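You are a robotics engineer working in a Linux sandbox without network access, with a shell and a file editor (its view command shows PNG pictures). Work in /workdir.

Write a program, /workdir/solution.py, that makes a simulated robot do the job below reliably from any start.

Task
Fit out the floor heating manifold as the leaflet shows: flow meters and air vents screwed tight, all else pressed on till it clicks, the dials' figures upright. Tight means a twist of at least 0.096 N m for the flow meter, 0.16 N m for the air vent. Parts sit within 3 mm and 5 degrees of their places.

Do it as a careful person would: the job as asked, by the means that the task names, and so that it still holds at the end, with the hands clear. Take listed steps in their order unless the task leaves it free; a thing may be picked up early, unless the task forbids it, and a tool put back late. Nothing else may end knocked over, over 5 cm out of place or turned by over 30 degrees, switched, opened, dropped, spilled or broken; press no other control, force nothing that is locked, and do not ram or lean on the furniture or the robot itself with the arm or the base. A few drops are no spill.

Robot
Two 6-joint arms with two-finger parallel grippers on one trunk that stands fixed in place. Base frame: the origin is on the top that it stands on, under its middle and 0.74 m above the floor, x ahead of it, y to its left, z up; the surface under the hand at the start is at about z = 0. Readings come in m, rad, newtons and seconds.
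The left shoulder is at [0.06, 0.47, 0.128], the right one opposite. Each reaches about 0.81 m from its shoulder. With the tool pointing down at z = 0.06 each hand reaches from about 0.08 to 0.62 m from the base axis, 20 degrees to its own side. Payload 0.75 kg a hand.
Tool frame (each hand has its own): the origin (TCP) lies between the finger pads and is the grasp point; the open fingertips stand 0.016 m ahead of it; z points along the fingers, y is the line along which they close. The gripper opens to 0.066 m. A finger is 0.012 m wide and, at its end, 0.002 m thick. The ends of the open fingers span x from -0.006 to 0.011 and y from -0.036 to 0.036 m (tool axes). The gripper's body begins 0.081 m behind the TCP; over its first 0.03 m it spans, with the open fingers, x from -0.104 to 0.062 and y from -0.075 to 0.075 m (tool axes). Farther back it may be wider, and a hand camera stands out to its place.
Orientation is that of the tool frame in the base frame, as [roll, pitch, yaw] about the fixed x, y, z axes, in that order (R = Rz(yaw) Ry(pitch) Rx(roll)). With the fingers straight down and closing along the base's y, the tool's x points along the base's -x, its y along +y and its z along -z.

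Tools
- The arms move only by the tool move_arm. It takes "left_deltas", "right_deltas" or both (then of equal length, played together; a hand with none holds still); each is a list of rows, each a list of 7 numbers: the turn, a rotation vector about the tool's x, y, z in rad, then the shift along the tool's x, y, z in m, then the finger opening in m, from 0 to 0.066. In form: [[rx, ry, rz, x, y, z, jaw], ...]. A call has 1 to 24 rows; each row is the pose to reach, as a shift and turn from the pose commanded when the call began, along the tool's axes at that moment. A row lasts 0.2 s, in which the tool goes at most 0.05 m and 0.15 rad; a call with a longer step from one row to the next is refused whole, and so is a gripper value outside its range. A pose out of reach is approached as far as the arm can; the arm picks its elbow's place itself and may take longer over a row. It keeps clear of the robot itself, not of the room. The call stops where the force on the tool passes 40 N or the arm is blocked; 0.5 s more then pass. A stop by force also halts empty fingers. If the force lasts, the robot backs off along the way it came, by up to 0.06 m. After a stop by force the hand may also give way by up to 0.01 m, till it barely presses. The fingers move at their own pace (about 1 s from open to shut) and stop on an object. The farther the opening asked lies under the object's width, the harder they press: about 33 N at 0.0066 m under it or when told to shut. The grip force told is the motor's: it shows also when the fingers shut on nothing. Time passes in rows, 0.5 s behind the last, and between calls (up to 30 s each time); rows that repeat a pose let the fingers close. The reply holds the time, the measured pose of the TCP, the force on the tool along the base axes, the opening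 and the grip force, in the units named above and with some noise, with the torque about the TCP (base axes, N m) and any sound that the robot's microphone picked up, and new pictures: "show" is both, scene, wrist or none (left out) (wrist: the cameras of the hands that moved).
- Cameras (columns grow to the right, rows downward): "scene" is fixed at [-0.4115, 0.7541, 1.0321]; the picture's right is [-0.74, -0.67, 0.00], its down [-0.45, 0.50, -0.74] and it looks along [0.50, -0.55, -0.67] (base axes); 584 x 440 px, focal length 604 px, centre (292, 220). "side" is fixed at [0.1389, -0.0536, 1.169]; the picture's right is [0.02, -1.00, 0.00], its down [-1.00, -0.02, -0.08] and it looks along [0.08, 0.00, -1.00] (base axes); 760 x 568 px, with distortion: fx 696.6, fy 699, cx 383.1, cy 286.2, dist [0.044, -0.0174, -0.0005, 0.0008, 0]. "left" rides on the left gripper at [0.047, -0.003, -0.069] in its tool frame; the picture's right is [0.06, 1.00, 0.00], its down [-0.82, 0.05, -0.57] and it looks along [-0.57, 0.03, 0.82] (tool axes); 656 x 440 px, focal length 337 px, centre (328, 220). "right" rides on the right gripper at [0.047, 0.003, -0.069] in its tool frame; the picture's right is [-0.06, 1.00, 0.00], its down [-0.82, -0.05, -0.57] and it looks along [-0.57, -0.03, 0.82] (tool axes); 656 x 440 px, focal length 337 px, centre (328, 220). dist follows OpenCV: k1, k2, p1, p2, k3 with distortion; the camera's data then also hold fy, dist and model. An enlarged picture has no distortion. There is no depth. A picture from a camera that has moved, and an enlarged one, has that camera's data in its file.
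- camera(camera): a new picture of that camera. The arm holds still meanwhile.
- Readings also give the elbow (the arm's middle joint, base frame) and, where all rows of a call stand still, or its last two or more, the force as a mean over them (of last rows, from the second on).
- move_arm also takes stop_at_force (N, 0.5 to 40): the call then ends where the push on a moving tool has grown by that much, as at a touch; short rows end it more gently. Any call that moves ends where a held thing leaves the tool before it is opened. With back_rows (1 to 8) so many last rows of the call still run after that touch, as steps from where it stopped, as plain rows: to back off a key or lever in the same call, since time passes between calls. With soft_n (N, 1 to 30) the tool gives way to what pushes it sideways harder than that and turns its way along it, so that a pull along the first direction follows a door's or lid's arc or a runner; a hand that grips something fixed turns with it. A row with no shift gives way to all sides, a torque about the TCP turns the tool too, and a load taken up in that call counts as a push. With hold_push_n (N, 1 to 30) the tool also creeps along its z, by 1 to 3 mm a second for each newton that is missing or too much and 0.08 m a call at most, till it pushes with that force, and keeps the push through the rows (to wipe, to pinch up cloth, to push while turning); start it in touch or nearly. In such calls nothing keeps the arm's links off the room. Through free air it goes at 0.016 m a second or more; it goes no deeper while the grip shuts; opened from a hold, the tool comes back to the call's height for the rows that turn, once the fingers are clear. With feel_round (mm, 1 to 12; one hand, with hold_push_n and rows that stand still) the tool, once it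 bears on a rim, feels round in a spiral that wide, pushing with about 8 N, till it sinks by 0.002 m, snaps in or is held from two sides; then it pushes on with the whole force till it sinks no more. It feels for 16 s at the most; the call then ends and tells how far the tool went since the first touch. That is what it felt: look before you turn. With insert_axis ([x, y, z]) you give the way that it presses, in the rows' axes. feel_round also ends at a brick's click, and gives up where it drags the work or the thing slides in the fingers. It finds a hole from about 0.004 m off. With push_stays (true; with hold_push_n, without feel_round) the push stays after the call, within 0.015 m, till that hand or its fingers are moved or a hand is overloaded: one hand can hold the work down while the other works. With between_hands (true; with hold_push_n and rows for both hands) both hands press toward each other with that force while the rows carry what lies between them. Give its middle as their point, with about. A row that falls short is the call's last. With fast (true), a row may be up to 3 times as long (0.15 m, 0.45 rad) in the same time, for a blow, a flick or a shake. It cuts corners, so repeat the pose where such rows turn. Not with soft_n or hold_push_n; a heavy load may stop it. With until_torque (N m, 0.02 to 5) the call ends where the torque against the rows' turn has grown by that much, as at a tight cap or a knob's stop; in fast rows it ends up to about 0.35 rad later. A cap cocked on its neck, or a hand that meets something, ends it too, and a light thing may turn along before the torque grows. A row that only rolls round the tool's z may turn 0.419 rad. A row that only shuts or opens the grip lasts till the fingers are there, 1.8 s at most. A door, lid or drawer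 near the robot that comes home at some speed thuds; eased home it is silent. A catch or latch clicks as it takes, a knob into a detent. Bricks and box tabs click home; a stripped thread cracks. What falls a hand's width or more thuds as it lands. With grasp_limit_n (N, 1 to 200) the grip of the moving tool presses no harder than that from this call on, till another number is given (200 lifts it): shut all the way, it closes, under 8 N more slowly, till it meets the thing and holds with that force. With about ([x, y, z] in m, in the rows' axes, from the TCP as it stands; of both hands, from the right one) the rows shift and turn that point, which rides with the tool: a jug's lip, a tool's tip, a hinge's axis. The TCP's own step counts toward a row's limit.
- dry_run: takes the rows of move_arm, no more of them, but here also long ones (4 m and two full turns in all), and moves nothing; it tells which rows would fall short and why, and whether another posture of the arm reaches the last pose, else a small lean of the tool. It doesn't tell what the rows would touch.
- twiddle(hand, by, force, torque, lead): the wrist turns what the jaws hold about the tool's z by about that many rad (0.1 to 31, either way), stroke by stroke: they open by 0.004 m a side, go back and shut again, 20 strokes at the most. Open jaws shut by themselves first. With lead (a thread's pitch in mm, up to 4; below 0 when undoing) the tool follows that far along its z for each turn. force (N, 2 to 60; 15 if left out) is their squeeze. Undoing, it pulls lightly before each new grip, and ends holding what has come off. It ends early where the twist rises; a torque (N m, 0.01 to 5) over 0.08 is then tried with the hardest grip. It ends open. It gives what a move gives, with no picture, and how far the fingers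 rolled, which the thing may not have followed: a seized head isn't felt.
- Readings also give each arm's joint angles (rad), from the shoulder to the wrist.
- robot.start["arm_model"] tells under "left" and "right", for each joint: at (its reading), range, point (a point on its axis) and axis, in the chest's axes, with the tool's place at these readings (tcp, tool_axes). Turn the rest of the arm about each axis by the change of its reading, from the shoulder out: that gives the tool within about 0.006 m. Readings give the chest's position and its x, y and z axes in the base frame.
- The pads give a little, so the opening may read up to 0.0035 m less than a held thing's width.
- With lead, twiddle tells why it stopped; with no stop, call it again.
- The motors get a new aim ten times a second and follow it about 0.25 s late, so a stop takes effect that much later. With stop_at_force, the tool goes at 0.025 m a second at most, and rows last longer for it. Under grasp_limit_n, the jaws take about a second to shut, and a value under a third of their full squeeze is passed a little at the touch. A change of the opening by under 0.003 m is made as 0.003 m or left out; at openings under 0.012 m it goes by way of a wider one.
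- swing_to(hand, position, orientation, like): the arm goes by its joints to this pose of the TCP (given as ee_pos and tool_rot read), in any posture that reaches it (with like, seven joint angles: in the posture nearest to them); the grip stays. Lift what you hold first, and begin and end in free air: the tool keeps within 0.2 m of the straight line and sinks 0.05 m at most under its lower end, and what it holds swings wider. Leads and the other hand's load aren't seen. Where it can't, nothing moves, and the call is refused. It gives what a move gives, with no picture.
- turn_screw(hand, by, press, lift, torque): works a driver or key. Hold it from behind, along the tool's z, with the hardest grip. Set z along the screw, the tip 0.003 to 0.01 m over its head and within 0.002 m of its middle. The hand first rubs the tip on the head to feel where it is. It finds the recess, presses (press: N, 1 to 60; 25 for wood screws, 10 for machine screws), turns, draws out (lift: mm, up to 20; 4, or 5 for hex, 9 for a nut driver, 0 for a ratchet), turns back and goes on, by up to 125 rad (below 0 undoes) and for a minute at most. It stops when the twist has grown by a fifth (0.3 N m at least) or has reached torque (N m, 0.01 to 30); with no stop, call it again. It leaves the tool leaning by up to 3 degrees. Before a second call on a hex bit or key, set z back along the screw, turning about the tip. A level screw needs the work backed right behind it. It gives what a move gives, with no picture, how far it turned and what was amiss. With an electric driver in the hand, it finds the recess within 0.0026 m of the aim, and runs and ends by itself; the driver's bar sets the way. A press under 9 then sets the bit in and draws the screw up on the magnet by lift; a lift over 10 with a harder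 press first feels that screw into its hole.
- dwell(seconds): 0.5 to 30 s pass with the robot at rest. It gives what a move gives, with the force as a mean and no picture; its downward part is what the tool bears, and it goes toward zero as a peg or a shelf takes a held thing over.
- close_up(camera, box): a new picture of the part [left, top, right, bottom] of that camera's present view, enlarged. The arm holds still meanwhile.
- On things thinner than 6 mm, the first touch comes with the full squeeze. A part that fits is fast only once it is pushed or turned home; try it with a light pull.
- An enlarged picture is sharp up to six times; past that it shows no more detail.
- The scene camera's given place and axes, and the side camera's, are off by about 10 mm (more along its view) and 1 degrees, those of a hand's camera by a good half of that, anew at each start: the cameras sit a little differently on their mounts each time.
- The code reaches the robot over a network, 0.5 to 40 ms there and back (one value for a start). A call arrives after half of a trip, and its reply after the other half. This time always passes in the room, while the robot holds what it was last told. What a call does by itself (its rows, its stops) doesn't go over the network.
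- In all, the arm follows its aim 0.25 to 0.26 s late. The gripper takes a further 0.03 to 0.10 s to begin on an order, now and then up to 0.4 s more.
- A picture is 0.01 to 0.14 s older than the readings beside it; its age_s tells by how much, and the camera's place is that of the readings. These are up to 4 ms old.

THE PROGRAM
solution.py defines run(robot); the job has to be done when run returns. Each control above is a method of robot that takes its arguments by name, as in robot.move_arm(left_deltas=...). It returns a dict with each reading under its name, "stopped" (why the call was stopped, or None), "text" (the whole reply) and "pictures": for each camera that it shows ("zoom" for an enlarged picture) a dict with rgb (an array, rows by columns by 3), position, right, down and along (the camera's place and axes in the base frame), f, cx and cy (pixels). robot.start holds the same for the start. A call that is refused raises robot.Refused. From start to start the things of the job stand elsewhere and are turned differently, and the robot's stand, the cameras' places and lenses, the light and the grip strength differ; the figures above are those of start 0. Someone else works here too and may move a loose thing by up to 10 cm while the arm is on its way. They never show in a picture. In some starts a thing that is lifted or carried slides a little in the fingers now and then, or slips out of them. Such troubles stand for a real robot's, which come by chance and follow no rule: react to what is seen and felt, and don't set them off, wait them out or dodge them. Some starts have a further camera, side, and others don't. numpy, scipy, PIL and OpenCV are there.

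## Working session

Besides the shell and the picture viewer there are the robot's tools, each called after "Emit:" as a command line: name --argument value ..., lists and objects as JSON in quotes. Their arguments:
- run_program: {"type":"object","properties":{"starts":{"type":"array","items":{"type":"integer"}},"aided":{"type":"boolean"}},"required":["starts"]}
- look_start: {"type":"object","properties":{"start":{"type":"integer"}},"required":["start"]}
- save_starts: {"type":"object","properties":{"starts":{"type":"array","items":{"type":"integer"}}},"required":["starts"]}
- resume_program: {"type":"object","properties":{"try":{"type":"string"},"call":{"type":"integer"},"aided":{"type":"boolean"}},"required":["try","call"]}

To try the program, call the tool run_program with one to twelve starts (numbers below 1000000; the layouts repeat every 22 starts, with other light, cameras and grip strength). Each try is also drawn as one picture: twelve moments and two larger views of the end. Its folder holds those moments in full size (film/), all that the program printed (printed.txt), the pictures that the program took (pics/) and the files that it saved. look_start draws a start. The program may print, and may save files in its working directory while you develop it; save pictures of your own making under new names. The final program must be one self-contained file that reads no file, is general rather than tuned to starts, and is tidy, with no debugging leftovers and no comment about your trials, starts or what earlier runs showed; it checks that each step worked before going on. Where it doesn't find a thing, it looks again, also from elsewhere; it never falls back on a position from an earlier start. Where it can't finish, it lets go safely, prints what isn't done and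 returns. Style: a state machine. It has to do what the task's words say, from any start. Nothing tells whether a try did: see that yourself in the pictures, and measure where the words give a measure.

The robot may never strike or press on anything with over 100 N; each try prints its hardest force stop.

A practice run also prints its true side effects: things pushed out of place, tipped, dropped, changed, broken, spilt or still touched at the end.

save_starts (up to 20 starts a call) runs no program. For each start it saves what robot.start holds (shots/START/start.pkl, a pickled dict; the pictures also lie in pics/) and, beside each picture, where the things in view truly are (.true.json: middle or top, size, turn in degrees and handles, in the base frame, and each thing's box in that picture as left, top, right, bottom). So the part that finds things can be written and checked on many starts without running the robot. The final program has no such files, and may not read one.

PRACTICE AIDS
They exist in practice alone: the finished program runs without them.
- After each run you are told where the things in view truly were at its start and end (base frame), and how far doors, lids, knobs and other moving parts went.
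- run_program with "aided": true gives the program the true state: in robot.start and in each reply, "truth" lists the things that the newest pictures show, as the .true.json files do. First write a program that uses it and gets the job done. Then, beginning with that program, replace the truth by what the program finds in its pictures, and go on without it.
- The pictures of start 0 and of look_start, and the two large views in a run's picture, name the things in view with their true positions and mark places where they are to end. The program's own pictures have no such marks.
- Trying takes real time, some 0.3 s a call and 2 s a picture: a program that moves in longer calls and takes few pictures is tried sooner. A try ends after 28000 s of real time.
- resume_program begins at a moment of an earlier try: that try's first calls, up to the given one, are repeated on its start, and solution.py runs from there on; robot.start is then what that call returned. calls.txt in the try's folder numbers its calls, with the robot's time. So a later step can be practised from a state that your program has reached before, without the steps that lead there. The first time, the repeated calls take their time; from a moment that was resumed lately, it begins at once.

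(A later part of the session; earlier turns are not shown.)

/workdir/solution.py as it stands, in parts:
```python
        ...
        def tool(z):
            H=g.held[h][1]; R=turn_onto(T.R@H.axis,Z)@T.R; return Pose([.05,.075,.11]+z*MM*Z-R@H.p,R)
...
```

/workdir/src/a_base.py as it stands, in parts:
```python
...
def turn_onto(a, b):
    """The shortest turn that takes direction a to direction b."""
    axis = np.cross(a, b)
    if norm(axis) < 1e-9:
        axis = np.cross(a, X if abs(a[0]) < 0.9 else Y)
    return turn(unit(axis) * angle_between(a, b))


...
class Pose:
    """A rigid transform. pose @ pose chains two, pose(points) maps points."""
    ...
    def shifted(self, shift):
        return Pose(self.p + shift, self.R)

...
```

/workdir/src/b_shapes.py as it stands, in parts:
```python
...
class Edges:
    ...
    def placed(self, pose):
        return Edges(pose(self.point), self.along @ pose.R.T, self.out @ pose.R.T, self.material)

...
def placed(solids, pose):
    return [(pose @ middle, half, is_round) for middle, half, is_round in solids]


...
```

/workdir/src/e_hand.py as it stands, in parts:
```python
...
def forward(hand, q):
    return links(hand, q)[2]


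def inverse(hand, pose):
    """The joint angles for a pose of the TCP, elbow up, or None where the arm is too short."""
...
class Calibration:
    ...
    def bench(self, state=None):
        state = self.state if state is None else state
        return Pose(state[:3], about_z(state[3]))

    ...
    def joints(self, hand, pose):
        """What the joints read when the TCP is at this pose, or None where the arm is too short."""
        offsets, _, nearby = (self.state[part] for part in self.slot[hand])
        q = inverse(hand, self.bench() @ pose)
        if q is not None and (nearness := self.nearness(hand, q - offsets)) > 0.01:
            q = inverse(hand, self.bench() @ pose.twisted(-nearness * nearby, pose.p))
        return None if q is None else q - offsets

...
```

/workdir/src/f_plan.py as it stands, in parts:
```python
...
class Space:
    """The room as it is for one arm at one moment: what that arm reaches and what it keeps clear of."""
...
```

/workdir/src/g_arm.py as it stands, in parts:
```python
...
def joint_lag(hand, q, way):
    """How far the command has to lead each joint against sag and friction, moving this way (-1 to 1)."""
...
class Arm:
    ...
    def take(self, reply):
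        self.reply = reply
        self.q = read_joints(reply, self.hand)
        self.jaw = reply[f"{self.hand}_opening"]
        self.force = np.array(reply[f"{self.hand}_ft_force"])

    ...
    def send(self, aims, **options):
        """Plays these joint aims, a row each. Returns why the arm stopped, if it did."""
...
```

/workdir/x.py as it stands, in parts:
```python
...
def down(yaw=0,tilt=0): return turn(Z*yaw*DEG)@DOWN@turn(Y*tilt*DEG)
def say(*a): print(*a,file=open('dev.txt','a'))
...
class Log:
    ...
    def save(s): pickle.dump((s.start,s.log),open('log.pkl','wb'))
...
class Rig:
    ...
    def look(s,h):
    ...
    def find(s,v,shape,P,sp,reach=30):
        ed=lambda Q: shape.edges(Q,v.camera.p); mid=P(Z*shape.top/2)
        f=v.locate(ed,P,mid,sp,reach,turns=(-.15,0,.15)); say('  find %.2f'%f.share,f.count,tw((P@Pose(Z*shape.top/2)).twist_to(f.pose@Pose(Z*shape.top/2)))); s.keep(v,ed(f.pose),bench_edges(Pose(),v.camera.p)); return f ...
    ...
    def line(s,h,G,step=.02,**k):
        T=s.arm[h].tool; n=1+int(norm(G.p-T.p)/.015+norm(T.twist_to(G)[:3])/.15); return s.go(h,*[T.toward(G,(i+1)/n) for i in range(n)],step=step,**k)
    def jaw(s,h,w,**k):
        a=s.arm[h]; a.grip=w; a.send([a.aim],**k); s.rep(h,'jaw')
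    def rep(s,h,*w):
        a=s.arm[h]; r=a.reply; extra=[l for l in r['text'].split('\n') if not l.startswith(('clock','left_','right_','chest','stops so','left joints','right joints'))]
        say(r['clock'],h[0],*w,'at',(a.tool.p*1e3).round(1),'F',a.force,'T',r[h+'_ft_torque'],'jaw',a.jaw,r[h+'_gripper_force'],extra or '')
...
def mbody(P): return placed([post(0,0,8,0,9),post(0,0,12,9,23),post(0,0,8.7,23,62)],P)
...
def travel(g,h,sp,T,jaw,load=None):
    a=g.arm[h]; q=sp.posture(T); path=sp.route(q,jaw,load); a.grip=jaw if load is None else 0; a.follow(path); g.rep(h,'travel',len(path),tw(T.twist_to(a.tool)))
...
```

```bash
cd /workdir; cat x.py lib.py solution.py t12.py mont.py; ls runs; ls runs/012*
```

```text
# experiment helpers (development only)
import glob as _g, os as _o, pickle, time, json, sys
exec(compile(''.join(open(f).read() for f in sorted(_g.glob('/workdir/src/*.py'))),'all_src','exec'))
np.set_printoptions(precision=4,suppress=True,linewidth=200)
DOWN=np.diag([-1.,1,-1])
def down(yaw=0,tilt=0): return turn(Z*yaw*DEG)@DOWN@turn(Y*tilt*DEG)
def say(*a): print(*a,file=open('dev.txt','a'))
def tw(t): return (t*np.r_[[1/DEG]*3,[1e3]*3]).round(1)
class Log:
    def __init__(s,robot): s.r=robot; s.start=robot.start; s.Refused=robot.Refused; s.log=[]
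    def __getattr__(s,name):
        def f(**k):
            r=getattr(s.r,name)(**k); s.log.append((name,k,r)); return r
        return f
    def save(s): pickle.dump((s.start,s.log),open('log.pkl','wb'))
from lib import draw
from PIL import Image
class Rig:
    def __init__(s,robot,bench=None):
        s.R=Log(robot); s.cal=Calibration(robot.start); s.arm={h:Arm(s.R,h,s.cal) for h in HANDS}; s.n=0; s.held={h:None for h in HANDS}; s.fixed=[]
        if bench: s.cal.state[:2]=bench; s.cal.covariance[0,0]=s.cal.covariance[1,1]=1e-4; s.cal.covariance[3,3]=1e-4
        for h in HANDS: s.fingers(h,robot.start['pictures'][h])
    def fingers(s,h,pic):
        cal=s.cal; at=lambda st: cal.mount(h,st); v=View(pic,cal.mount(h)); E=finger_edges(s.arm[h].jaw); piv=np.zeros(3)
        S=cal.spread(at,piv); f=v.locate(E.placed,Pose(),piv,S,60,scales=(.9,.95,1,1.05,1.1))
        if f.share>.6: cal.absorb(at,piv,f)
    def look(s,h):
        a=s.arm[h]; cal=s.cal; q=a.q; pic=s.R.camera(camera=h)['pictures'][h]
        cal.move_to(h,q); at=lambda st: cal.camera(h,q,st); v=View(pic,cal.camera(h,q))
        for k in(-1,1): v.hide(a.tool(finger_corners(a.jaw,k)),4)
        base=v.hidden.copy()
        for sh,P in s.fixed+([(s.held[h][0],a.tool@s.held[h][1])] if s.held[h] else []):
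            v.hide(P(np.array([heading(t)*r+z*Z for t in np.arange(12)*np.pi/6 for r,z in zip(sh.r,sh.z)])),4)
        piv=v.on_level(v.centre-[0,60],0.08); S=cal.spread(at,piv); reach=3*norm(S[3:]).max()*337/norm(piv-v.camera.p)
        ed=lambda P: bench_edges(P,v.camera.p)
        f=v.locate(ed,Pose(),piv,S,min(reach,250),turns=(-.08,0,.08),scales=(.93,1,1.07),shrink=3) if reach>12 else v.fit(ed,Pose(),piv,S,(10,3))
        say('  look',h,'%.2f'%f.share,f.count,tw(Pose(piv).twist_to(f.pose@Pose(piv))))
        if f.share>.55 and f.count>100: cal.absorb(at,piv,f)
        v.camera=cal.camera(h,q); v.hidden=base; return v
    def keep(s,v,*E):
        s.n+=1; im=draw(v,Edges.join(list(E)),1.5); Image.fromarray(im).save('o%02d.png'%s.n)
    def find(s,v,shape,P,sp,reach=30):
        ed=lambda Q: shape.edges(Q,v.camera.p); mid=P(Z*shape.top/2)
        f=v.locate(ed,P,mid,sp,reach,turns=(-.15,0,.15)); say('  find %.2f'%f.share,f.count,tw((P@Pose(Z*shape.top/2)).twist_to(f.pose@Pose(Z*shape.top/2)))); s.keep(v,ed(f.pose),bench_edges(Pose(),v.camera.p)); return f.pose
    def inhand(s,h):
        a=s.arm[h]; v=s.look(h); sh,G=s.held[h]; T=a.tool
        S=np.kron(np.eye(2),T.R)@np.diag([2*DEG,5*DEG,2*DEG,3*MM,1*MM,3*MM]); P=s.find(v,sh,T@G,S,15); s.held[h]=(sh,T.inv@P); say('  inhand',s.held[h][1].p*1e3,s.held[h][1].axis)
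    def go(s,h,*poses,step=.045,tol=None,**k):
        a=s.arm[h]; st=a.follow([a.joints(P) for P in poses],step,**k); G=poses[-1]
        for i in range(4):
            if st or tol is None or norm((G.p-a.tool.p)*[1,1,.5])<tol: break
            a.nudge(a.joints(G))
        s.rep(h,'go',tw(G.twist_to(a.tool))); return st
    def line(s,h,G,step=.02,**k):
        T=s.arm[h].tool; n=1+int(norm(G.p-T.p)/.015+norm(T.twist_to(G)[:3])/.15); return s.go(h,*[T.toward(G,(i+1)/n) for i in range(n)],step=step,**k)
    def jaw(s,h,w,**k):
        a=s.arm[h]; a.grip=w; a.send([a.aim],**k); s.rep(h,'jaw')
    def rep(s,h,*w):
        a=s.arm[h]; r=a.reply; extra=[l for l in r['text'].split('\n') if not l.startswith(('clock','left_','right_','chest','stops so','left joints','right joints'))]
        say(r['clock'],h[0],*w,'at',(a.tool.p*1e3).round(1),'F',a.force,'T',r[h+'_ft_torque'],'jaw',a.jaw,r[h+'_gripper_force'],extra or '')
    def truth(s,name,near):
        T=[t for t in json.load(open('/workdir/shots/%s/pics/000_side.true.json'%_o.getcwd().split('start')[-1]))['things'] if name in t['name']]; t=min(T,key=lambda t:norm(np.array(t['centre'][:2])-near)); return s.cal.bench().inv(t['centre'])
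UP=np.diag([1e-4,1e-4,1e-4,.006,.006,.0005])

def mbody(P): return placed([post(0,0,8,0,9),post(0,0,12,9,23),post(0,0,8.7,23,62)],P)
def findlying(g,v,shape,c,tilt,z):
    best=None
    for yaw in range(0,360,20):
        ax=heading(yaw*DEG)*np.sin(tilt*DEG)+Z*np.cos(tilt*DEG); mid=np.array([c[0],c[1],z]); P=Pose(mid-shape.top/2*ax,turn_onto(Z,ax))
        f=v.locate(lambda Q: shape.edges(Q,v.camera.p),P,mid,np.diag([1e-4,1e-4,.15,.01,.01,.0005]),60,keep=1)
        if best is None or f.share*f.count**.5>best.share*best.count**.5: best=f
    say('  lying %.2f'%best.share,best.count,best.pose(Z*shape.top/2),best.pose.axis); g.keep(v,shape.edges(best.pose,v.camera.p)); return best.pose
def spins(sp,P,G,jaw,up=.03,n=36,spare=.1):
    out=[]
    for k in range(n):
        T=P@Pose(R=about_z(k*2*np.pi/n))@G
        if T.axis[2]>-.3: continue
        q=sp.posture(T,spare); q2=sp.posture(T.shifted(up*Z),spare)
        if q is None or q2 is None: continue
        out.append((min(sp.clearance(q,jaw,.02),sp.clearance(q2,jaw,.02))-.002*abs(q[3])-.001*abs(q[5])-.01*abs(T.R[2,1]),k,T))
    return max(out,key=lambda o:o[0]) if out else (-1,0,None)
def travel(g,h,sp,T,jaw,load=None):
    a=g.arm[h]; q=sp.posture(T); path=sp.route(q,jaw,load); a.grip=jaw if load is None else 0; a.follow(path); g.rep(h,'travel',len(path),tw(T.twist_to(a.tool)))
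def lookat(g,h,sp,c,dist=.17):
    best=None
    for yaw in range(0,360,20):
        for t in(-20,-10,0,10):
            R=down(yaw,t); T=Pose(c-R@(np.array([.047,0,-.069])+dist*np.array([-.3,0,.95])),R); q=sp.posture(T,.1)
            if q is not None:
                s=sp.clearance(q,.066,.03)-.01*abs(q[5])-.01*abs(q[3])
                if best is None or s>best[0]: best=s,T
    travel(g,h,sp,best[1],.066); return g.look(h)
import glob as _g, os as _o, pickle, time, json, sys
exec(compile(''.join(open(f).read() for f in sorted(_g.glob('/workdir/src/*.py'))),'all_src','exec'))
from mont import mont
np.set_printoptions(precision=4,suppress=True,linewidth=200)
def campose(p): return Pose(p['position'],Rotation.from_matrix(np.array([p['right'],p['down'],p['along']]).T).as_matrix())
COL={'dark':(255,0,255),'red':(0,255,0),'blue':(255,255,0),'brass':(0,255,255),'white':(255,0,0),'wood':(0,0,255),'bright':(255,0,0)}
def draw(v,E,s=1,im=None):
    if im is None: im=cv2.resize(v.rgb,None,fx=s,fy=s,interpolation=cv2.INTER_CUBIC)
    E,px,n=v.trace(E)
    for p,m in zip(px,E.material): cv2.circle(im,tuple(((p+.5)*s*16-8).round().astype(int).tolist()),14,COL.get(MATERIALS[m],(255,128,0)),-1,cv2.LINE_AA,4)
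    return im
def darkmask(v):
    m=(cv2.GaussianBlur(v.rgb.max(2),(0,0),2)<62).astype(np.uint8)
    m=cv2.morphologyEx(m,cv2.MORPH_OPEN,np.ones((9,9)))
    n,lab,st,_=cv2.connectedComponentsWithStats(m)
    v.hidden=cv2.dilate(np.isin(lab,[i for i in range(1,n) if st[i,4]>4000]).astype(np.uint8),np.ones((7,7)))
def run(robot):
    import sys,os; sys.path.insert(0,'/workdir')
    import x; globals().update({k:v for k,v in vars(x).items() if not k.startswith('__')})
    g=Rig(robot,(0.32,0.03)); h='left'; a=g.arm[h]; shape=METER_SHAPE
    try:
        a.swing(a.joints(Pose([-.06,.12,.27],down(-40)))); g.look(h)
        g.go(h,Pose([-.03,.05,.2],down(-110,-20))); g.look(h)
        g.go(h,Pose([-.02,.15,.2],down(20,10))); g.look(h)
        sp=Space(a,BENCH_SOLIDS+placed(ROOM_SOLIDS,g.cal.bench().inv)+placed(LEAFLET_SOLIDS,Pose([.24,0,0])))
        c=g.truth('meter',(0.183,0.09)); P=findlying(g,lookat(g,h,sp,c),shape,c,96,.0105)
        S=Pose([.05,.075,.104]); C=[]
        for lean in (-70,-60,40,50,60,70):
            for s,w in((40,17),):
                G=grip_pose(s*MM,lean*DEG,.011); p=spins(sp,P,G,w*MM+.012); C.append((min(p[0],.001)+min(spins(sp,S,G,w*MM+.008)[0],.005)-abs(lean)*1e-5,lean,s,w,p[2]))
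        sc,lean,s,w,T=max(C,key=lambda c:c[0]); say(sc,lean,s)
        travel(g,h,sp,T.shifted(.04*Z),w*MM+.016); P=g.find(g.look(h),shape,P,np.diag([1e-4,1e-4,.05,.003,.003,.0005]),15)
        T=spins(sp,P,grip_pose(s*MM,lean*DEG,.011),w*MM+.012)[2]
        g.line(h,T.shifted(.012*Z),tol=.001); g.line(h,T,step=.005); g.jaw(h,0); g.held[h]=(shape,a.tool.inv@P)
        g.line(h,T.shifted(.05*Z)); g.inhand(h)
        H=g.held[h][1]; load=(H(np.outer([.01,.03,.05],Z)),.012); T=spins(sp,S,H.inv,w*MM+.008)[2]
        def tool(z):
            H=g.held[h][1]; R=turn_onto(T.R@H.axis,Z)@T.R; return Pose([.05,.075,.11]+z*MM*Z-R@H.p,R)
        travel(g,h,sp,tool(25),w*MM,load); g.inhand(h); g.line(h,tool(5),tol=.0008); g.inhand(h); g.line(h,tool(3),tol=.0006)
        for z in (1,-1,-2.5,-4,-5.5,-7,-8.5,-10,-12):
            if g.go(h,tool(z)) or a.force[2]>9: break
            say('     part',((a.tool@g.held[h][1]).p-[.05,.075,.11])*1e3)
        g.inhand(h); g.go(h,a.tool); P=a.tool@g.held[h][1]; say('part',P.p,P.axis); g.jaw(h,w*MM+.012); g.held[h]=None
        ST=np.diag([.05,.05,1e-4,.001,.001,.003])
        P=g.find(g.look(h),shape,P,ST,10); say('  free',P.p*1e3,P.axis)
        g.line(h,a.tool.shifted(-.04*a.tool.axis)); P=g.find(g.look(h),shape,P,ST,10); say('  free',P.p*1e3,P.axis)
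        T=Pose(P.p+.028*Z,down(-90)); sp=Space(a,BENCH_SOLIDS+placed(ROOM_SOLIDS,g.cal.bench().inv)+placed(LEAFLET_SOLIDS,Pose([.24,0,0]))+mbody(P))
        travel(g,h,sp,T.shifted(.06*Z),.04); P=g.find(g.look(h),shape,P,ST,10); say('  free',P.p*1e3,P.axis)
        g.line(h,Pose([.05,.075,P.p[2]+.028],down(-90)),tol=.0008)
        for by,k in ((3.14,{}),(3.14,{}),(6.28,{}),(12,dict(torque=0.15))):
            a.take(g.R.twiddle(hand=h,by=by,lead=1.5,**k)); g.rep(h,'twiddle'); P=g.find(g.look(h),shape,P,ST,10); say('  now',P.p*1e3,P.axis,a.q)
    finally: g.R.save()
from lib import *
def hidehand(v,T,jaw):
    for s in(-1,1): v.hide(T(finger_corners(jaw,s)),4)
def fingerfit(cal,h,pic,jaw):
    at=lambda st: cal.mount(h,st); v=View(pic,cal.mount(h)); E=finger_edges(jaw); piv=np.zeros(3)
    S=cal.spread(at,piv); reach=3*norm(S[3:]).max()*337/.08
    f=v.locate(E.placed,Pose(),piv,S,reach,scales=(.9,.95,1,1.05,1.1)) if reach>12 else v.fit(E.placed,Pose(),piv,S,(6,3))
    if f.share>.6: cal.absorb(at,piv,f)
    return f
def benchfit(cal,h,pic,q,jaw):
    cal.move_to(h,q); at=lambda st: cal.camera(h,q,st); v=View(pic,cal.camera(h,q)); hidehand(v,cal.tool(h,q),jaw)
    piv=v.on_level(v.centre-[0,60],0.08); S=cal.spread(at,piv); reach=3*norm(S[3:]).max()*337/norm(piv-v.camera.p)
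    ed=lambda P: bench_edges(P,v.camera.p)
    f=v.locate(ed,Pose(),piv,S,min(reach,250),turns=(-.08,0,.08),scales=(.93,1,1.07),shrink=3) if reach>12 else v.fit(ed,Pose(),piv,S,(10,3))
    t=Pose(piv).twist_to(f.pose@Pose(piv))
    if f.share>.55 and f.count>100: cal.absorb(at,piv,f)
    return f,t,reach,v
if __name__=='__main__':
  for s in map(int,sys.argv[1:]):
    start,log=pickle.load(open(f'runs/006_start{s}/log.pkl','rb')); cal=Calibration(start); L=start; T=[]
    for h in HANDS: print(h,fingerfit(cal,h,start['pictures'][h],start[h+'_opening']).share,cal.state[cal.slot[h][1]]*np.r_[[1/DEG]*3,[1e3]*3])
    for name,tag,k,r in log:
        if name!='camera': L=r; continue
        h=k['camera']; pic=r['pictures'][h]; q=inverse(h,picture_pose(pic)@cal.drawn[h].inv); t0=time.time()
        f0=fingerfit(cal,h,pic,L[h+'_opening']); f,t,reach,v=benchfit(cal,h,pic,q,L[h+'_opening'])
        if len(sys.argv)==2: print(h[0],'%.2f | %.2f %d reach %.0f'%(f0.share,f.share,f.count,reach),(t*np.r_[[1/DEG]*3,[1e3]*3]).round(2),'%.2f'%(time.time()-t0))
        T.append(t*np.r_[[1/DEG]*3,[1e3]*3])
    T=np.array(T); print(s,'late rms',np.sqrt((np.r_[T[6:20],T[26:]]**2).mean(0)).round(2),cal.state[:4])
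    for h in HANDS: print('  ',h,(cal.state[cal.slot[h][0]]/DEG).round(1),(cal.state[cal.slot[h][1]]*np.r_[[1/DEG]*3,[1e3]*3]).round(1))
import sys,glob
from PIL import Image, ImageDraw
def mont(fs,out,cols=2,scale=1.0,label=True):
    ims=[f if isinstance(f,Image.Image) else (Image.open(f) if isinstance(f,str) else Image.fromarray(f)) for f in fs]
    w=max(i.width for i in ims); h=max(i.height for i in ims)
    w=int(w*scale); h=int(h*scale)
    W=Image.new('RGB',(w*min(cols,len(ims)),h*((len(ims)+cols-1)//cols)))
    for k,i in enumerate(ims):
        i=i.convert('RGB').resize((int(i.width*scale),int(i.height*scale)),Image.LANCZOS)
        if label: ImageDraw.Draw(i).text((3,3),fs[k].split('/')[-1] if isinstance(fs[k],str) else str(k),fill=(255,255,0))
        W.paste(i,((k%cols)*w,(k//cols)*h))
    W.save(out)
if __name__=='__main__':
    mont(sys.argv[4:],sys.argv[1],int(sys.argv[2]),float(sys.argv[3]))
003_start1
004_start1
005_start1
006_start1
006_start2
006_start3
006_start4
006_start5
006_start6
007_start1
008_start1
009_start1
009_start2
009_start3
010_start1
011_start1
012_start3
calls.txt
dev.txt
film
film.png
log.pkl
o01.png
o02.png
o03.png
o04.png
o05.png
o06.png
o07.png
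o08.png
o09.png
o10.png
o11.png
o12.png
o13.png
pics
printed.txt
solution.py
```

View /workdir/start0/pics/000_scene.png

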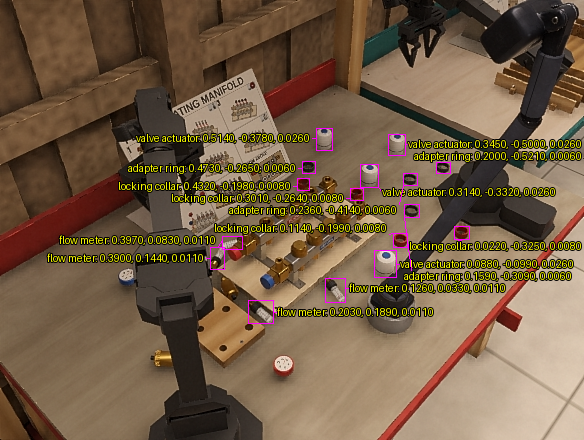

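View /workdir/start0/pics/000_side.png

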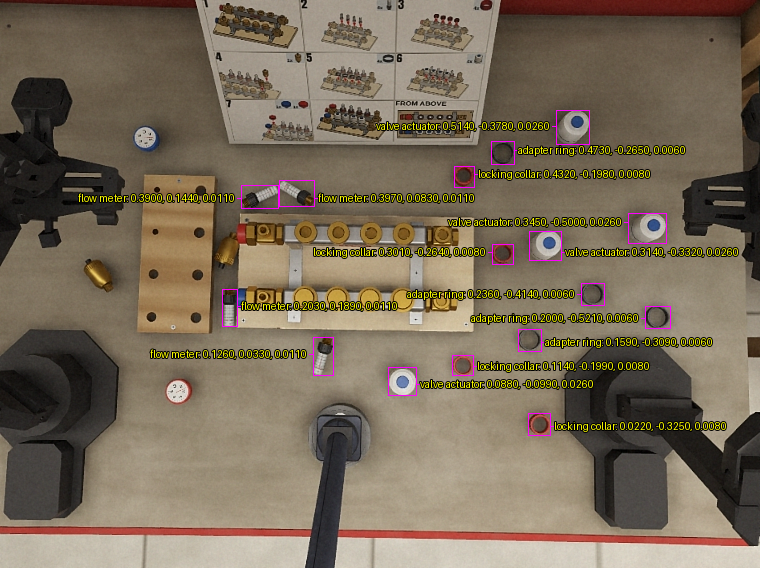

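```bash
cd /workdir; cat runs/012_start3/dev.txt | cut -c1-420 | tail -48; tail -22 runs/012_start3/calls.txt | cut -c1-200; cat runs/012_start3/printed.txt | tail
```

```text
     part [0.4619 0.3643 1.3946]
38.5 l go [-0.  -0.3 -0.1  0.4  0.8  0.2] at [ 61.5  81.8 151.7] F [ 2.6 -1.6  1.4] T [-0.04, 0.13, -0.09] jaw 0.0144 33.5 
     part [ 0.618   0.7956 -0.8161]
39.2 l go [-0.   0.   0.1 -0.3  0.4  0.8] at [ 60.8  81.4 150.7] F [ 2.1 -0.5  1.5] T [0.05, 0.05, -0.13] jaw 0.0144 32.9 
     part [-0.2665  0.3524 -1.6999]
39.9 l go [-0.1  0.2 -0.1 -0.7 -0.1  0.4] at [ 60.4  81.  148.8] F [-4.8  3.2 -0.4] T [-0.06, 0.09, -0.04] jaw 0.0144 33.4 
     part [-0.8502 -0.1219 -3.538 ]
40.7 l go [ 0.1  0.2 -0.2 -1.3 -1.1  1. ] at [ 59.8  79.9 148. ] F [-9.5  5.7  0.2] T [-0.08, 0.09, 0.17] jaw 0.0144 33.1 
     part [-1.4878 -0.9853 -4.4228]
41.4 l go [ 0.1  0.2 -0.3 -1.5 -0.8  2.4] at [ 59.6  80.2 147.9] F [-4.5  2.4  3.7] T [0.02, 0.13, 0.13] jaw 0.0144 33.2 
     part [-1.6609 -0.7163 -4.5247]
42.1 l go [-0.1  0.4 -0.2 -1.6 -0.9  3.9] at [ 59.5  80.1 147.8] F [ 1.8 -0.2  7.5] T [0.2, 0.04, -0.13] jaw 0.0144 33.3 
     part [-1.8766 -0.966  -4.5632]
42.8 l go [-0.3  0.5 -0.1 -1.5 -0.8  5.3] at [ 59.6  80.2 147.7] F [ 1.3  1.4 11.5] T [0.26, 0.1, -0.14] jaw 0.0144 32.8 
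  look left 0.86 491 [-0.  -0.   0.   0.  -0.1  0.5]
  find 0.78 67 [ 0.8 -2.6 -0.   0.4  0.  -0. ]
  inhand [-36.5354   0.1333  24.1763] [ 0.9588  0.0044 -0.2839]
44.0 l go [ 0.   0.   0.1  0.1 -0.1 -0. ] at [ 59.7  80.1 147.5] F [-1.6  1.   0.3] T [0.03, -0.07, 0.09] jaw 0.0144 32.6 
part [0.0499 0.0743 0.1052] [-0.0362 -0.0081  0.9993]
44.9 l jaw at [ 59.5  80.2 147.6] F [-1.7  0.2 -1. ] T [-0.03, 0.0, 0.01] jaw 0.0294 0.0 
  look left 0.81 560 [-0.  -0.  -0.  -0.1  0.   0.3]
  find 0.85 146 [ 0.6 -0.1  0.  -0.8 -0.  -0.5]
  free [ 49.2059  74.6645 104.6482] [-0.0384 -0.0183  0.9991]
46.5 l go [-0.   0.1  0.2  1.8  0.9 -1.3] at [ 94.1 100.1 158.9] F [-8.3  4.  -1. ] T [0.02, -0.09, 0.07] jaw 0.0294 0.1 
  look left 0.81 687 [-0.1 -0.   0.   1.   0.4  0.9]
  find 0.80 155 [ 1.5 -2.4  0.2  0.4  0.2 -0.1]
  free [ 50.8831  75.7065 104.6392] [-0.0802 -0.044   0.9958]
52.6 l travel 3 [ 0.2 -0.1 -0.1 -0.1  2.5  5. ] at [ 50.8  78.2 197.6] F [ 4.8 -5.3  2.3] T [0.07, 0.08, -0.01] jaw 0.0402 0.1 
  look left 0.81 466 [ 0.1 -0.1  0.   0.5  0.7 -1.5]
  find 0.86 133 [-1.9  4.2 -0.1  1.7 -0.9 -2.5]
  free [ 50.3337  73.7623 102.0017] [-0.0077 -0.0105  0.9999]
56.8 l go [-0.3  0.   0.2 -0.3  0.2 -0.5] at [ 49.7  75.2 129.5] F [ 4.4 -5.8  1.4] T [0.15, 0.07, 0.0] jaw 0.0402 0.0 
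81.2 l twiddle at [ 50.5  74.8 127.2] F [ 0.9 -1.5  0.3] T [0.09, 0.06, 0.03] jaw 0.0357 0.1 ['fingers rolled: 3.142', 'strokes: 4']
  look left 0.65 272 [ 0.1 -0.1  0.2  0.8 -0.4  0.8]
  find 0.73 142 [ 0.5 -2.1 -0.1 -1.7  0.7  1.9]
  now [ 49.8314  74.7031 103.9304] [-0.0447 -0.0195  0.9988] [-0.8739  0.4322  1.2969  0.0093  1.4154  2.0218]
109.0 l twiddle at [ 52.2  76.6 126.9] F [ 2.3 -1.4  0.1] T [0.18, -0.03, -0.02] jaw 0.0276 33.5 ['fingers rolled: 0.698', 'strokes: 2', 'stopped: the grip shut on nothing']
  look left 0.62 134 [-0.  -0.   0.   0.4 -0.1 -0. ]
  find 0.73 126 [ 1.1  4.1  0.2  2.3 -0.2  0.4]
  now [ 49.9159  75.0811 104.3219] [ 0.0262 -0.0384  0.9989] [-0.8662  0.435   1.2928  0.0032  1.4205  0.2523]
111.5 l twiddle at [ 51.9  76.6 126.8] F [ 1.7 -1.2  1. ] T [0.16, 0.03, -0.07] jaw 0.0276 17.6 ['fingers rolled: 0.0', 'strokes: 0', 'stopped: the jaws are shut, and hold nothing']
  look left 0.61 135 [-0.  -0.   0.   0.2  0.  -0.2]
  find 0.71 127 [ 0.5  0.1 -0.   0.1 -0.1 -0.1]
  now [ 49.8978  75.2627 104.2084] [ 0.0288 -0.0477  0.9984] [-0.8669  0.4349  1.2933  0.0049  1.4193  0.2516]
113.9 l twiddle at [ 51.8  76.5 126.9] F [ 2.4 -2.5  1.3] T [0.18, 0.07, 0.0] jaw 0.0276 17.1 ['fingers rolled: 0.0', 'strokes: 0', 'stopped: the jaws are shut, and hold nothing']
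  look left 0.59 135 [-0.   0.   0.   0.1 -0.1 -0.1]
  find 0.72 126 [-0.2 -0.1  0.   0.  -0.1  0. ]
  now [ 49.9871  75.0275 104.2187] [ 0.027  -0.0439  0.9987] [-0.8668  0.4341  1.2944  0.0046  1.4178  0.2517]
40 42.8 s move_arm
41 42.8 s camera
42 44.0 s move_arm
43 44.9 s move_arm
44 44.9 s camera
45 46.5 s move_arm
46 46.5 s camera
47 51.4 s move_arm
48 52.6 s move_arm
49 52.6 s camera
50 54.5 s move_arm
51 55.2 s move_arm
52 56.0 s move_arm
53 56.8 s move_arm
54 81.2 s twiddle
55 81.2 s camera
56 109.0 s twiddle
57 109.0 s camera
58 111.5 s twiddle
59 111.5 s camera
60 113.9 s twiddle
61 113.9 s camera
```

```bash
cd /workdir; python3 - <<'E'
s=open('solution.py').read()
i=s.index("        T=Pose(P.p+.028*Z,down(-90))")
s=s[:i]+'''        var=int(os.getcwd().split('start')[-1])//22; lim=[200,8,16][var]
        C=np.array([.05,.075,0]); zt=.150
        def at(q6,z=zt):
            q=a.joints(Pose(C+z*Z,down(-90)))
            for _ in range(3):
                T=g.cal.tool(h,np.r_[q[:5],q6]); q=a.joints(Pose(C+z*Z-T.R@[.002,0,0],turn_onto(T.axis,-Z)@T.R)); q[5]=q6
            return q
        T=g.cal.tool(h,at(-2.8)); sp=Space(a,BENCH_SOLIDS+placed(ROOM_SOLIDS,g.cal.bench().inv)+placed(LEAFLET_SOLIDS,Pose([.24,0,0]))+mbody(P))
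        travel(g,h,sp,T.shifted(.04*Z),.03); P=g.find(g.look(h),shape,P,ST,10); say('  free',P.p*1e3,P.axis)
        g.line(h,g.cal.tool(h,at(-2.8)),tol=.0008)
        for n in range(6):
            g.jaw(h,0,grasp_limit_n=lim)
            for q6 in np.linspace(-2.8,2.8,8)[1:]:
                q=at(q6,zt); a.send([(a.aim+q+joint_lag(h,q,np.r_[0,0,0,0,0,1]))/2,q+joint_lag(h,q,np.r_[0,0,0,0,0,1])]); g.rep(h,'turn %.2f lag %.4f'%(q6,a.aim[5]-a.q[5]))
            g.jaw(h,.028); P=g.find(g.look(h),shape,P,ST,10); say('  now',P.p*1e3,P.axis)
            a.send([at(q6)+joint_lag(h,q,np.r_[0,0,0,0,0,-1]) for q6 in np.linspace(2.8,-2.8,16)[1:]]); g.rep(h,'back'); P=g.find(g.look(h),shape,P,ST,10); say('  now',P.p*1e3,P.axis)
    finally: g.R.save()
'''
open('solution.py','w').write(s)
E
```

```text
(no output)
```

Emit:
run_program --starts '[3,25,47]' --aided true

```text
start 3: the program crashed; ended at 55 s after 53 calls; force stops 0; side effects: flow meter3 is still touched; picture: runs/013_start3/film.png
truly, at the start (base frame, m): flow meter middle [0.44, 0.086, 0.011], turned -13.0 degrees; locking collar middle [0.302, -0.321, 0.008], turned -170.0 degrees; adapter ring middle [0.462, -0.11, 0.006], turned 163.0 degrees; valve actuator middle [0.117, -0.164, 0.026], turned -53.0 degrees; flow meter middle [0.53, 0.269, 0.011], turned -70.0 degrees; locking collar middle [0.259, -0.423, 0.008], turned -54.0 degrees; adapter ring middle [0.1, -0.285, 0.006], turned 122.0 degrees; valve actuator middle [0.321, -0.241, 0.026], turned -123.0 degrees; flow meter middle [0.183, 0.09, 0.011], turned 145.0 degrees; locking collar middle [0.393, -0.286, 0.008], turned 81.0 degrees; adapter ring middle [0.232, -0.255, 0.006], turned 175.0 degrees; valve actuator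 middle [0.472, -0.318, 0.026], turned -67.0 degrees; flow meter middle [0.506, 0.155, 0.011], turned 97.0 degrees; locking collar middle [0.461, -0.178, 0.008], turned 91.0 degrees; adapter ring middle [0.521, -0.238, 0.006], turned -70.0 degrees; valve actuator middle [0.477, -0.455, 0.026], turned 76.0 degrees
truly, at the end (base frame, m): flow meter middle [0.44, 0.086, 0.011], turned -13.0 degrees; locking collar middle [0.302, -0.321, 0.008], turned -170.0 degrees; adapter ring middle [0.462, -0.11, 0.006], turned 163.0 degrees; valve actuator middle [0.117, -0.164, 0.026], turned -53.0 degrees; flow meter middle [0.53, 0.269, 0.011], turned -70.0 degrees; locking collar middle [0.259, -0.423, 0.008], turned -54.0 degrees; adapter ring middle [0.1, -0.285, 0.006], turned 122.0 degrees; valve actuator middle [0.321, -0.241, 0.026], turned -123.0 degrees; flow meter middle [0.365, 0.105, 0.14], turned 20.0 degrees; locking collar middle [0.393, -0.286, 0.008], turned 81.0 degrees; adapter ring middle [0.232, -0.255, 0.006], turned 175.0 degrees; valve actuator middle [0.472, -0.318, 0.026], turned -67.0 degrees; flow meter middle [0.506, 0.155, 0.011], turned 97.0 degrees; locking collar middle [0.461, -0.178, 0.008], turned 91.0 degrees; adapter ring middle [0.521, -0.238, 0.006], turned -70.0 degrees; valve actuator middle [0.477, -0.455, 0.026], turned 76.0 degrees
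Traceback (most recent call last):
  File "solution.py", line 44, in run
    q=at(q6,zt); a.send([(a.aim+q+joint_lag(h,q,np.r_[0,0,0,0,0,1]))/2,q+joint_lag(h,q,np.r_[0,0,0,0,0,1])]); g.rep(h,'turn %.2f lag %.4f'%(q6,a.aim[5]-a.q[5]))
                 ~~~~~~^^^^^^^^^^^^^^^^^^^^^^^^^^^^^^^^^^^^^^^^^^^^^^^^^^^^^^^^^^^^^^^^^^^^^^^^^^^^^^^^^^^^^
  File "all_src", line 896, in send
  File "/workdir/x.py", line 13, in f
    r=getattr(s.r,name)(**k); s.log.append((name,k,r)); return r
Refused: row 1 steps farther than a row can; nothing moved

start 25: the program crashed; ended at 56 s after 54 calls; force stops 0; side effects: flow meter3 is still touched; picture: runs/013_start25/film.png
truly, at the start (base frame, m): flow meter middle [0.44, 0.086, 0.011], turned -13.0 degrees; locking collar middle [0.302, -0.321, 0.008], turned -170.0 degrees; adapter ring middle [0.462, -0.11, 0.006], turned 163.0 degrees; valve actuator middle [0.117, -0.164, 0.026], turned -53.0 degrees; flow meter middle [0.53, 0.269, 0.011], turned -70.0 degrees; locking collar middle [0.259, -0.423, 0.008], turned -54.0 degrees; adapter ring middle [0.1, -0.285, 0.006], turned 122.0 degrees; valve actuator middle [0.321, -0.241, 0.026], turned -123.0 degrees; flow meter middle [0.183, 0.09, 0.011], turned 145.0 degrees; locking collar middle [0.393, -0.286, 0.008], turned 81.0 degrees; adapter ring middle [0.232, -0.255, 0.006], turned 175.0 degrees; valve actuator middle [0.472, -0.318, 0.026], turned -67.0 degrees; flow meter middle [0.506, 0.155, 0.011], turned 97.0 degrees; locking collar middle [0.461, -0.178, 0.008], turned 91.0 degrees; adapter ring middle [0.521, -0.238, 0.006], turned -70.0 degrees; valve actuator middle [0.477, -0.455, 0.026], turned 76.0 degrees
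truly, at the end (base frame, m): flow meter middle [0.44, 0.086, 0.011], turned -13.0 degrees; locking collar middle [0.302, -0.321, 0.008], turned -170.0 degrees; adapter ring middle [0.462, -0.11, 0.006], turned 163.0 degrees; valve actuator middle [0.117, -0.164, 0.026], turned -53.0 degrees; flow meter middle [0.53, 0.269, 0.011], turned -70.0 degrees; locking collar middle [0.259, -0.423, 0.008], turned -54.0 degrees; adapter ring middle [0.1, -0.285, 0.006], turned 122.0 degrees; valve actuator middle [0.321, -0.241, 0.026], turned -123.0 degrees; flow meter middle [0.365, 0.105, 0.14], turned 21.0 degrees; locking collar middle [0.393, -0.286, 0.008], turned 81.0 degrees; adapter ring middle [0.232, -0.255, 0.006], turned 175.0 degrees; valve actuator middle [0.472, -0.318, 0.026], turned -67.0 degrees; flow meter middle [0.506, 0.155, 0.011], turned 97.0 degrees; locking collar middle [0.461, -0.178, 0.008], turned 91.0 degrees; adapter ring middle [0.521, -0.238, 0.006], turned -70.0 degrees; valve actuator middle [0.477, -0.455, 0.026], turned 76.0 degrees
Traceback (most recent call last):
  File "solution.py", line 44, in run
    q=at(q6,zt); a.send([(a.aim+q+joint_lag(h,q,np.r_[0,0,0,0,0,1]))/2,q+joint_lag(h,q,np.r_[0,0,0,0,0,1])]); g.rep(h,'turn %.2f lag %.4f'%(q6,a.aim[5]-a.q[5]))
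                 ~~~~~~^^^^^^^^^^^^^^^^^^^^^^^^^^^^^^^^^^^^^^^^^^^^^^^^^^^^^^^^^^^^^^^^^^^^^^^^^^^^^^^^^^^^^
  File "all_src", line 896, in send
  File "/workdir/x.py", line 13, in f
    r=getattr(s.r,name)(**k); s.log.append((name,k,r)); return r
Refused: row 1 steps farther than a row can; nothing moved

start 47: the program crashed; ended at 9 s after 6 calls; force stops 0; side effects: none; picture: runs/013_start47/film.png
truly, at the start (base frame, m): flow meter middle [0.44, 0.086, 0.011], turned -13.0 degrees; locking collar middle [0.302, -0.321, 0.008], turned -170.0 degrees; adapter ring middle [0.462, -0.11, 0.006], turned 163.0 degrees; valve actuator middle [0.117, -0.164, 0.026], turned -53.0 degrees; flow meter middle [0.53, 0.269, 0.011], turned -70.0 degrees; locking collar middle [0.259, -0.423, 0.008], turned -54.0 degrees; adapter ring middle [0.1, -0.285, 0.006], turned 122.0 degrees; valve actuator middle [0.321, -0.241, 0.026], turned -123.0 degrees; flow meter middle [0.183, 0.09, 0.011], turned 145.0 degrees; locking collar middle [0.393, -0.286, 0.008], turned 81.0 degrees; adapter ring middle [0.232, -0.255, 0.006], turned 175.0 degrees; valve actuator middle [0.472, -0.318, 0.026], turned -67.0 degrees; flow meter middle [0.506, 0.155, 0.011], turned 97.0 degrees; locking collar middle [0.461, -0.178, 0.008], turned 91.0 degrees; adapter ring middle [0.521, -0.238, 0.006], turned -70.0 degrees; valve actuator middle [0.477, -0.455, 0.026], turned 76.0 degrees
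truly, at the end (base frame, m): flow meter middle [0.44, 0.086, 0.011], turned -13.0 degrees; locking collar middle [0.302, -0.321, 0.008], turned -170.0 degrees; adapter ring middle [0.462, -0.11, 0.006], turned 163.0 degrees; valve actuator middle [0.117, -0.164, 0.026], turned -53.0 degrees; flow meter middle [0.53, 0.269, 0.011], turned -70.0 degrees; locking collar middle [0.259, -0.423, 0.008], turned -54.0 degrees; adapter ring middle [0.1, -0.285, 0.006], turned 122.0 degrees; valve actuator middle [0.321, -0.241, 0.026], turned -123.0 degrees; flow meter middle [0.183, 0.09, 0.011], turned 145.0 degrees; locking collar middle [0.393, -0.286, 0.008], turned 81.0 degrees; adapter ring middle [0.232, -0.255, 0.006], turned 175.0 degrees; valve actuator middle [0.472, -0.318, 0.026], turned -67.0 degrees; flow meter middle [0.506, 0.155, 0.011], turned 97.0 degrees; locking collar middle [0.461, -0.178, 0.008], turned 91.0 degrees; adapter ring middle [0.521, -0.238, 0.006], turned -70.0 degrees; valve actuator middle [0.477, -0.455, 0.026], turned 76.0 degrees
Traceback (most recent call last):
  File "solution.py", line 10, in run
    c=g.truth('meter',(0.183,0.09)); P=findlying(g,lookat(g,h,sp,c),shape,c,96,.0105)
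  File "/workdir/x.py", line 62, in truth
    T=[t for t in json.load(open('/workdir/shots/%s/pics/000_side.true.json'%_o.getcwd().split('start')[-1]))['things'] if name in t['name']]; t=min(T,key=lambda t:norm(np.array(t['centre'][:2])-near)); return s.cal.bench().inv(t['centre'])
                            ~~~~^^^^^^^^^^^^^^^^^^^^^^^^^^^^^^^^^^^^^^^^^^^^^^^^^^^^^^^^^^^^^^^^^^^^^^^^^^^^
FileNotFoundError: [Errno 2] No such file or directory: '/workdir/shots/47/pics/000_side.true.json'
```

```bash
cd /workdir; python3 - <<'E'
s=open('solution.py').read()
i=s.index("        for n in range(6):")
s=s[:i]+'''        def roll(by,n,**k):
            a.take(g.R.move_arm(left_deltas=[[0,0,by*(i+1)/n,0,0,0,a.grip] for i in range(n)],**k)); a.aim=a.aim+np.r_[0,0,0,0,0,by]
            if a.reply['stopped']: a.aim=a.q
        for n in range(6):
            g.jaw(h,0,grasp_limit_n=lim)
            a.take(g.R.move_arm(left_deltas=[[0,0,0,0,0,.002,0]])); a.aim=inverse(h,forward(h,a.aim)@Pose(.002*Z)); g.rep(h,'press')
            for k in range(7):
                roll(.8,2); g.rep(h,'turn %.2f lag %.4f'%(a.q[5],a.aim[5]-a.q[5]))
            g.jaw(h,.028); P=g.find(g.look(h),shape,P,ST,10); say('  now',P.p*1e3,P.axis)
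            roll(-2.8-a.aim[5],14); g.line(h,g.cal.tool(h,at(-2.8)).shifted(.003*Z)); g.line(h,g.cal.tool(h,at(-2.8)),tol=.0008); P=g.find(g.look(h),shape,P,ST,10); say('  now',P.p*1e3,P.axis)
    except Exception:
        import traceback; say(traceback.format_exc())
    finally: g.R.save()
'''
s=s.replace("Pose(C+z*Z-T.R@[.002,0,0],","Pose(C+z*Z,")
open('solution.py','w').write(s)
s=open('x.py').read()
s=s.replace("%_o.getcwd().split('start')[-1]","%(int(_o.getcwd().split('start')[-1])%22)")
open('x.py','w').write(s)
E
ls shots/3/pics
```

```text
000_left.json
000_left.png
000_left.true.json
000_right.json
000_right.png
000_right.true.json
000_scene.json
000_scene.png
000_scene.true.json
000_side.json
000_side.png
000_side.true.json
```

Emit:
run_program --starts '[3,25]' --aided true

```text
start 3: the program ran to its end; ended at 148 s after 144 calls; force stops 0; side effects: none; picture: runs/014_start3/film.png
truly, at the start (base frame, m): flow meter middle [0.44, 0.086, 0.011], turned -13.0 degrees; locking collar middle [0.302, -0.321, 0.008], turned -170.0 degrees; adapter ring middle [0.462, -0.11, 0.006], turned 163.0 degrees; valve actuator middle [0.117, -0.164, 0.026], turned -53.0 degrees; flow meter middle [0.53, 0.269, 0.011], turned -70.0 degrees; locking collar middle [0.259, -0.423, 0.008], turned -54.0 degrees; adapter ring middle [0.1, -0.285, 0.006], turned 122.0 degrees; valve actuator middle [0.321, -0.241, 0.026], turned -123.0 degrees; flow meter middle [0.183, 0.09, 0.011], turned 145.0 degrees; locking collar middle [0.393, -0.286, 0.008], turned 81.0 degrees; adapter ring middle [0.232, -0.255, 0.006], turned 175.0 degrees; valve actuator middle [0.472, -0.318, 0.026], turned -67.0 degrees; flow meter middle [0.506, 0.155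, 0.011], turned 97.0 degrees; locking collar middle [0.461, -0.178, 0.008], turned 91.0 degrees; adapter ring middle [0.521, -0.238, 0.006], turned -70.0 degrees; valve actuator middle [0.477, -0.455, 0.026], turned 76.0 degrees
truly, at the end (base frame, m): flow meter middle [0.44, 0.086, 0.011], turned -13.0 degrees; locking collar middle [0.302, -0.321, 0.008], turned -170.0 degrees; adapter ring middle [0.462, -0.11, 0.006], turned 163.0 degrees; valve actuator middle [0.117, -0.164, 0.026], turned -53.0 degrees; flow meter middle [0.53, 0.269, 0.011], turned -70.0 degrees; locking collar middle [0.259, -0.423, 0.008], turned -54.0 degrees; adapter ring middle [0.1, -0.285, 0.006], turned 122.0 degrees; valve actuator middle [0.321, -0.241, 0.026], turned -123.0 degrees; flow meter middle [0.365, 0.105, 0.134], turned 19.0 degrees; locking collar middle [0.393, -0.286, 0.008], turned 81.0 degrees; adapter ring middle [0.232, -0.255, 0.006], turned 175.0 degrees; valve actuator middle [0.472, -0.318, 0.026], turned -67.0 degrees; flow meter middle [0.506, 0.155, 0.011], turned 97.0 degrees; locking collar middle [0.461, -0.178, 0.008], turned 91.0 degrees; adapter ring middle [0.521, -0.238, 0.006], turned -70.0 degrees; valve actuator middle [0.477, -0.455, 0.026], turned 76.0 degrees

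start 25: the program ran to its end; ended at 157 s after 149 calls; force stops 0; side effects: none; picture: runs/014_start25/film.png
truly, at the start (base frame, m): flow meter middle [0.44, 0.086, 0.011], turned -13.0 degrees; locking collar middle [0.302, -0.321, 0.008], turned -170.0 degrees; adapter ring middle [0.462, -0.11, 0.006], turned 163.0 degrees; valve actuator middle [0.117, -0.164, 0.026], turned -53.0 degrees; flow meter middle [0.53, 0.269, 0.011], turned -70.0 degrees; locking collar middle [0.259, -0.423, 0.008], turned -54.0 degrees; adapter ring middle [0.1, -0.285, 0.006], turned 122.0 degrees; valve actuator middle [0.321, -0.241, 0.026], turned -123.0 degrees; flow meter middle [0.183, 0.09, 0.011], turned 145.0 degrees; locking collar middle [0.393, -0.286, 0.008], turned 81.0 degrees; adapter ring middle [0.232, -0.255, 0.006], turned 175.0 degrees; valve actuator middle [0.472, -0.318, 0.026], turned -67.0 degrees; flow meter middle [0.506, 0.155, 0.011], turned 97.0 degrees; locking collar middle [0.461, -0.178, 0.008], turned 91.0 degrees; adapter ring middle [0.521, -0.238, 0.006], turned -70.0 degrees; valve actuator middle [0.477, -0.455, 0.026], turned 76.0 degrees
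truly, at the end (base frame, m): flow meter middle [0.44, 0.086, 0.011], turned -13.0 degrees; locking collar middle [0.302, -0.321, 0.008], turned -170.0 degrees; adapter ring middle [0.462, -0.11, 0.006], turned 163.0 degrees; valve actuator middle [0.117, -0.164, 0.026], turned -53.0 degrees; flow meter middle [0.53, 0.269, 0.011], turned -70.0 degrees; locking collar middle [0.259, -0.423, 0.008], turned -54.0 degrees; adapter ring middle [0.1, -0.285, 0.006], turned 122.0 degrees; valve actuator middle [0.321, -0.241, 0.026], turned -123.0 degrees; flow meter middle [0.365, 0.105, 0.134], turned 19.0 degrees; locking collar middle [0.393, -0.286, 0.008], turned 81.0 degrees; adapter ring middle [0.232, -0.255, 0.006], turned 175.0 degrees; valve actuator middle [0.472, -0.318, 0.026], turned -67.0 degrees; flow meter middle [0.506, 0.155, 0.011], turned 97.0 degrees; locking collar middle [0.461, -0.178, 0.008], turned 91.0 degrees; adapter ring middle [0.521, -0.238, 0.006], turned -70.0 degrees; valve actuator middle [0.477, -0.455, 0.026], turned 76.0 degrees
```

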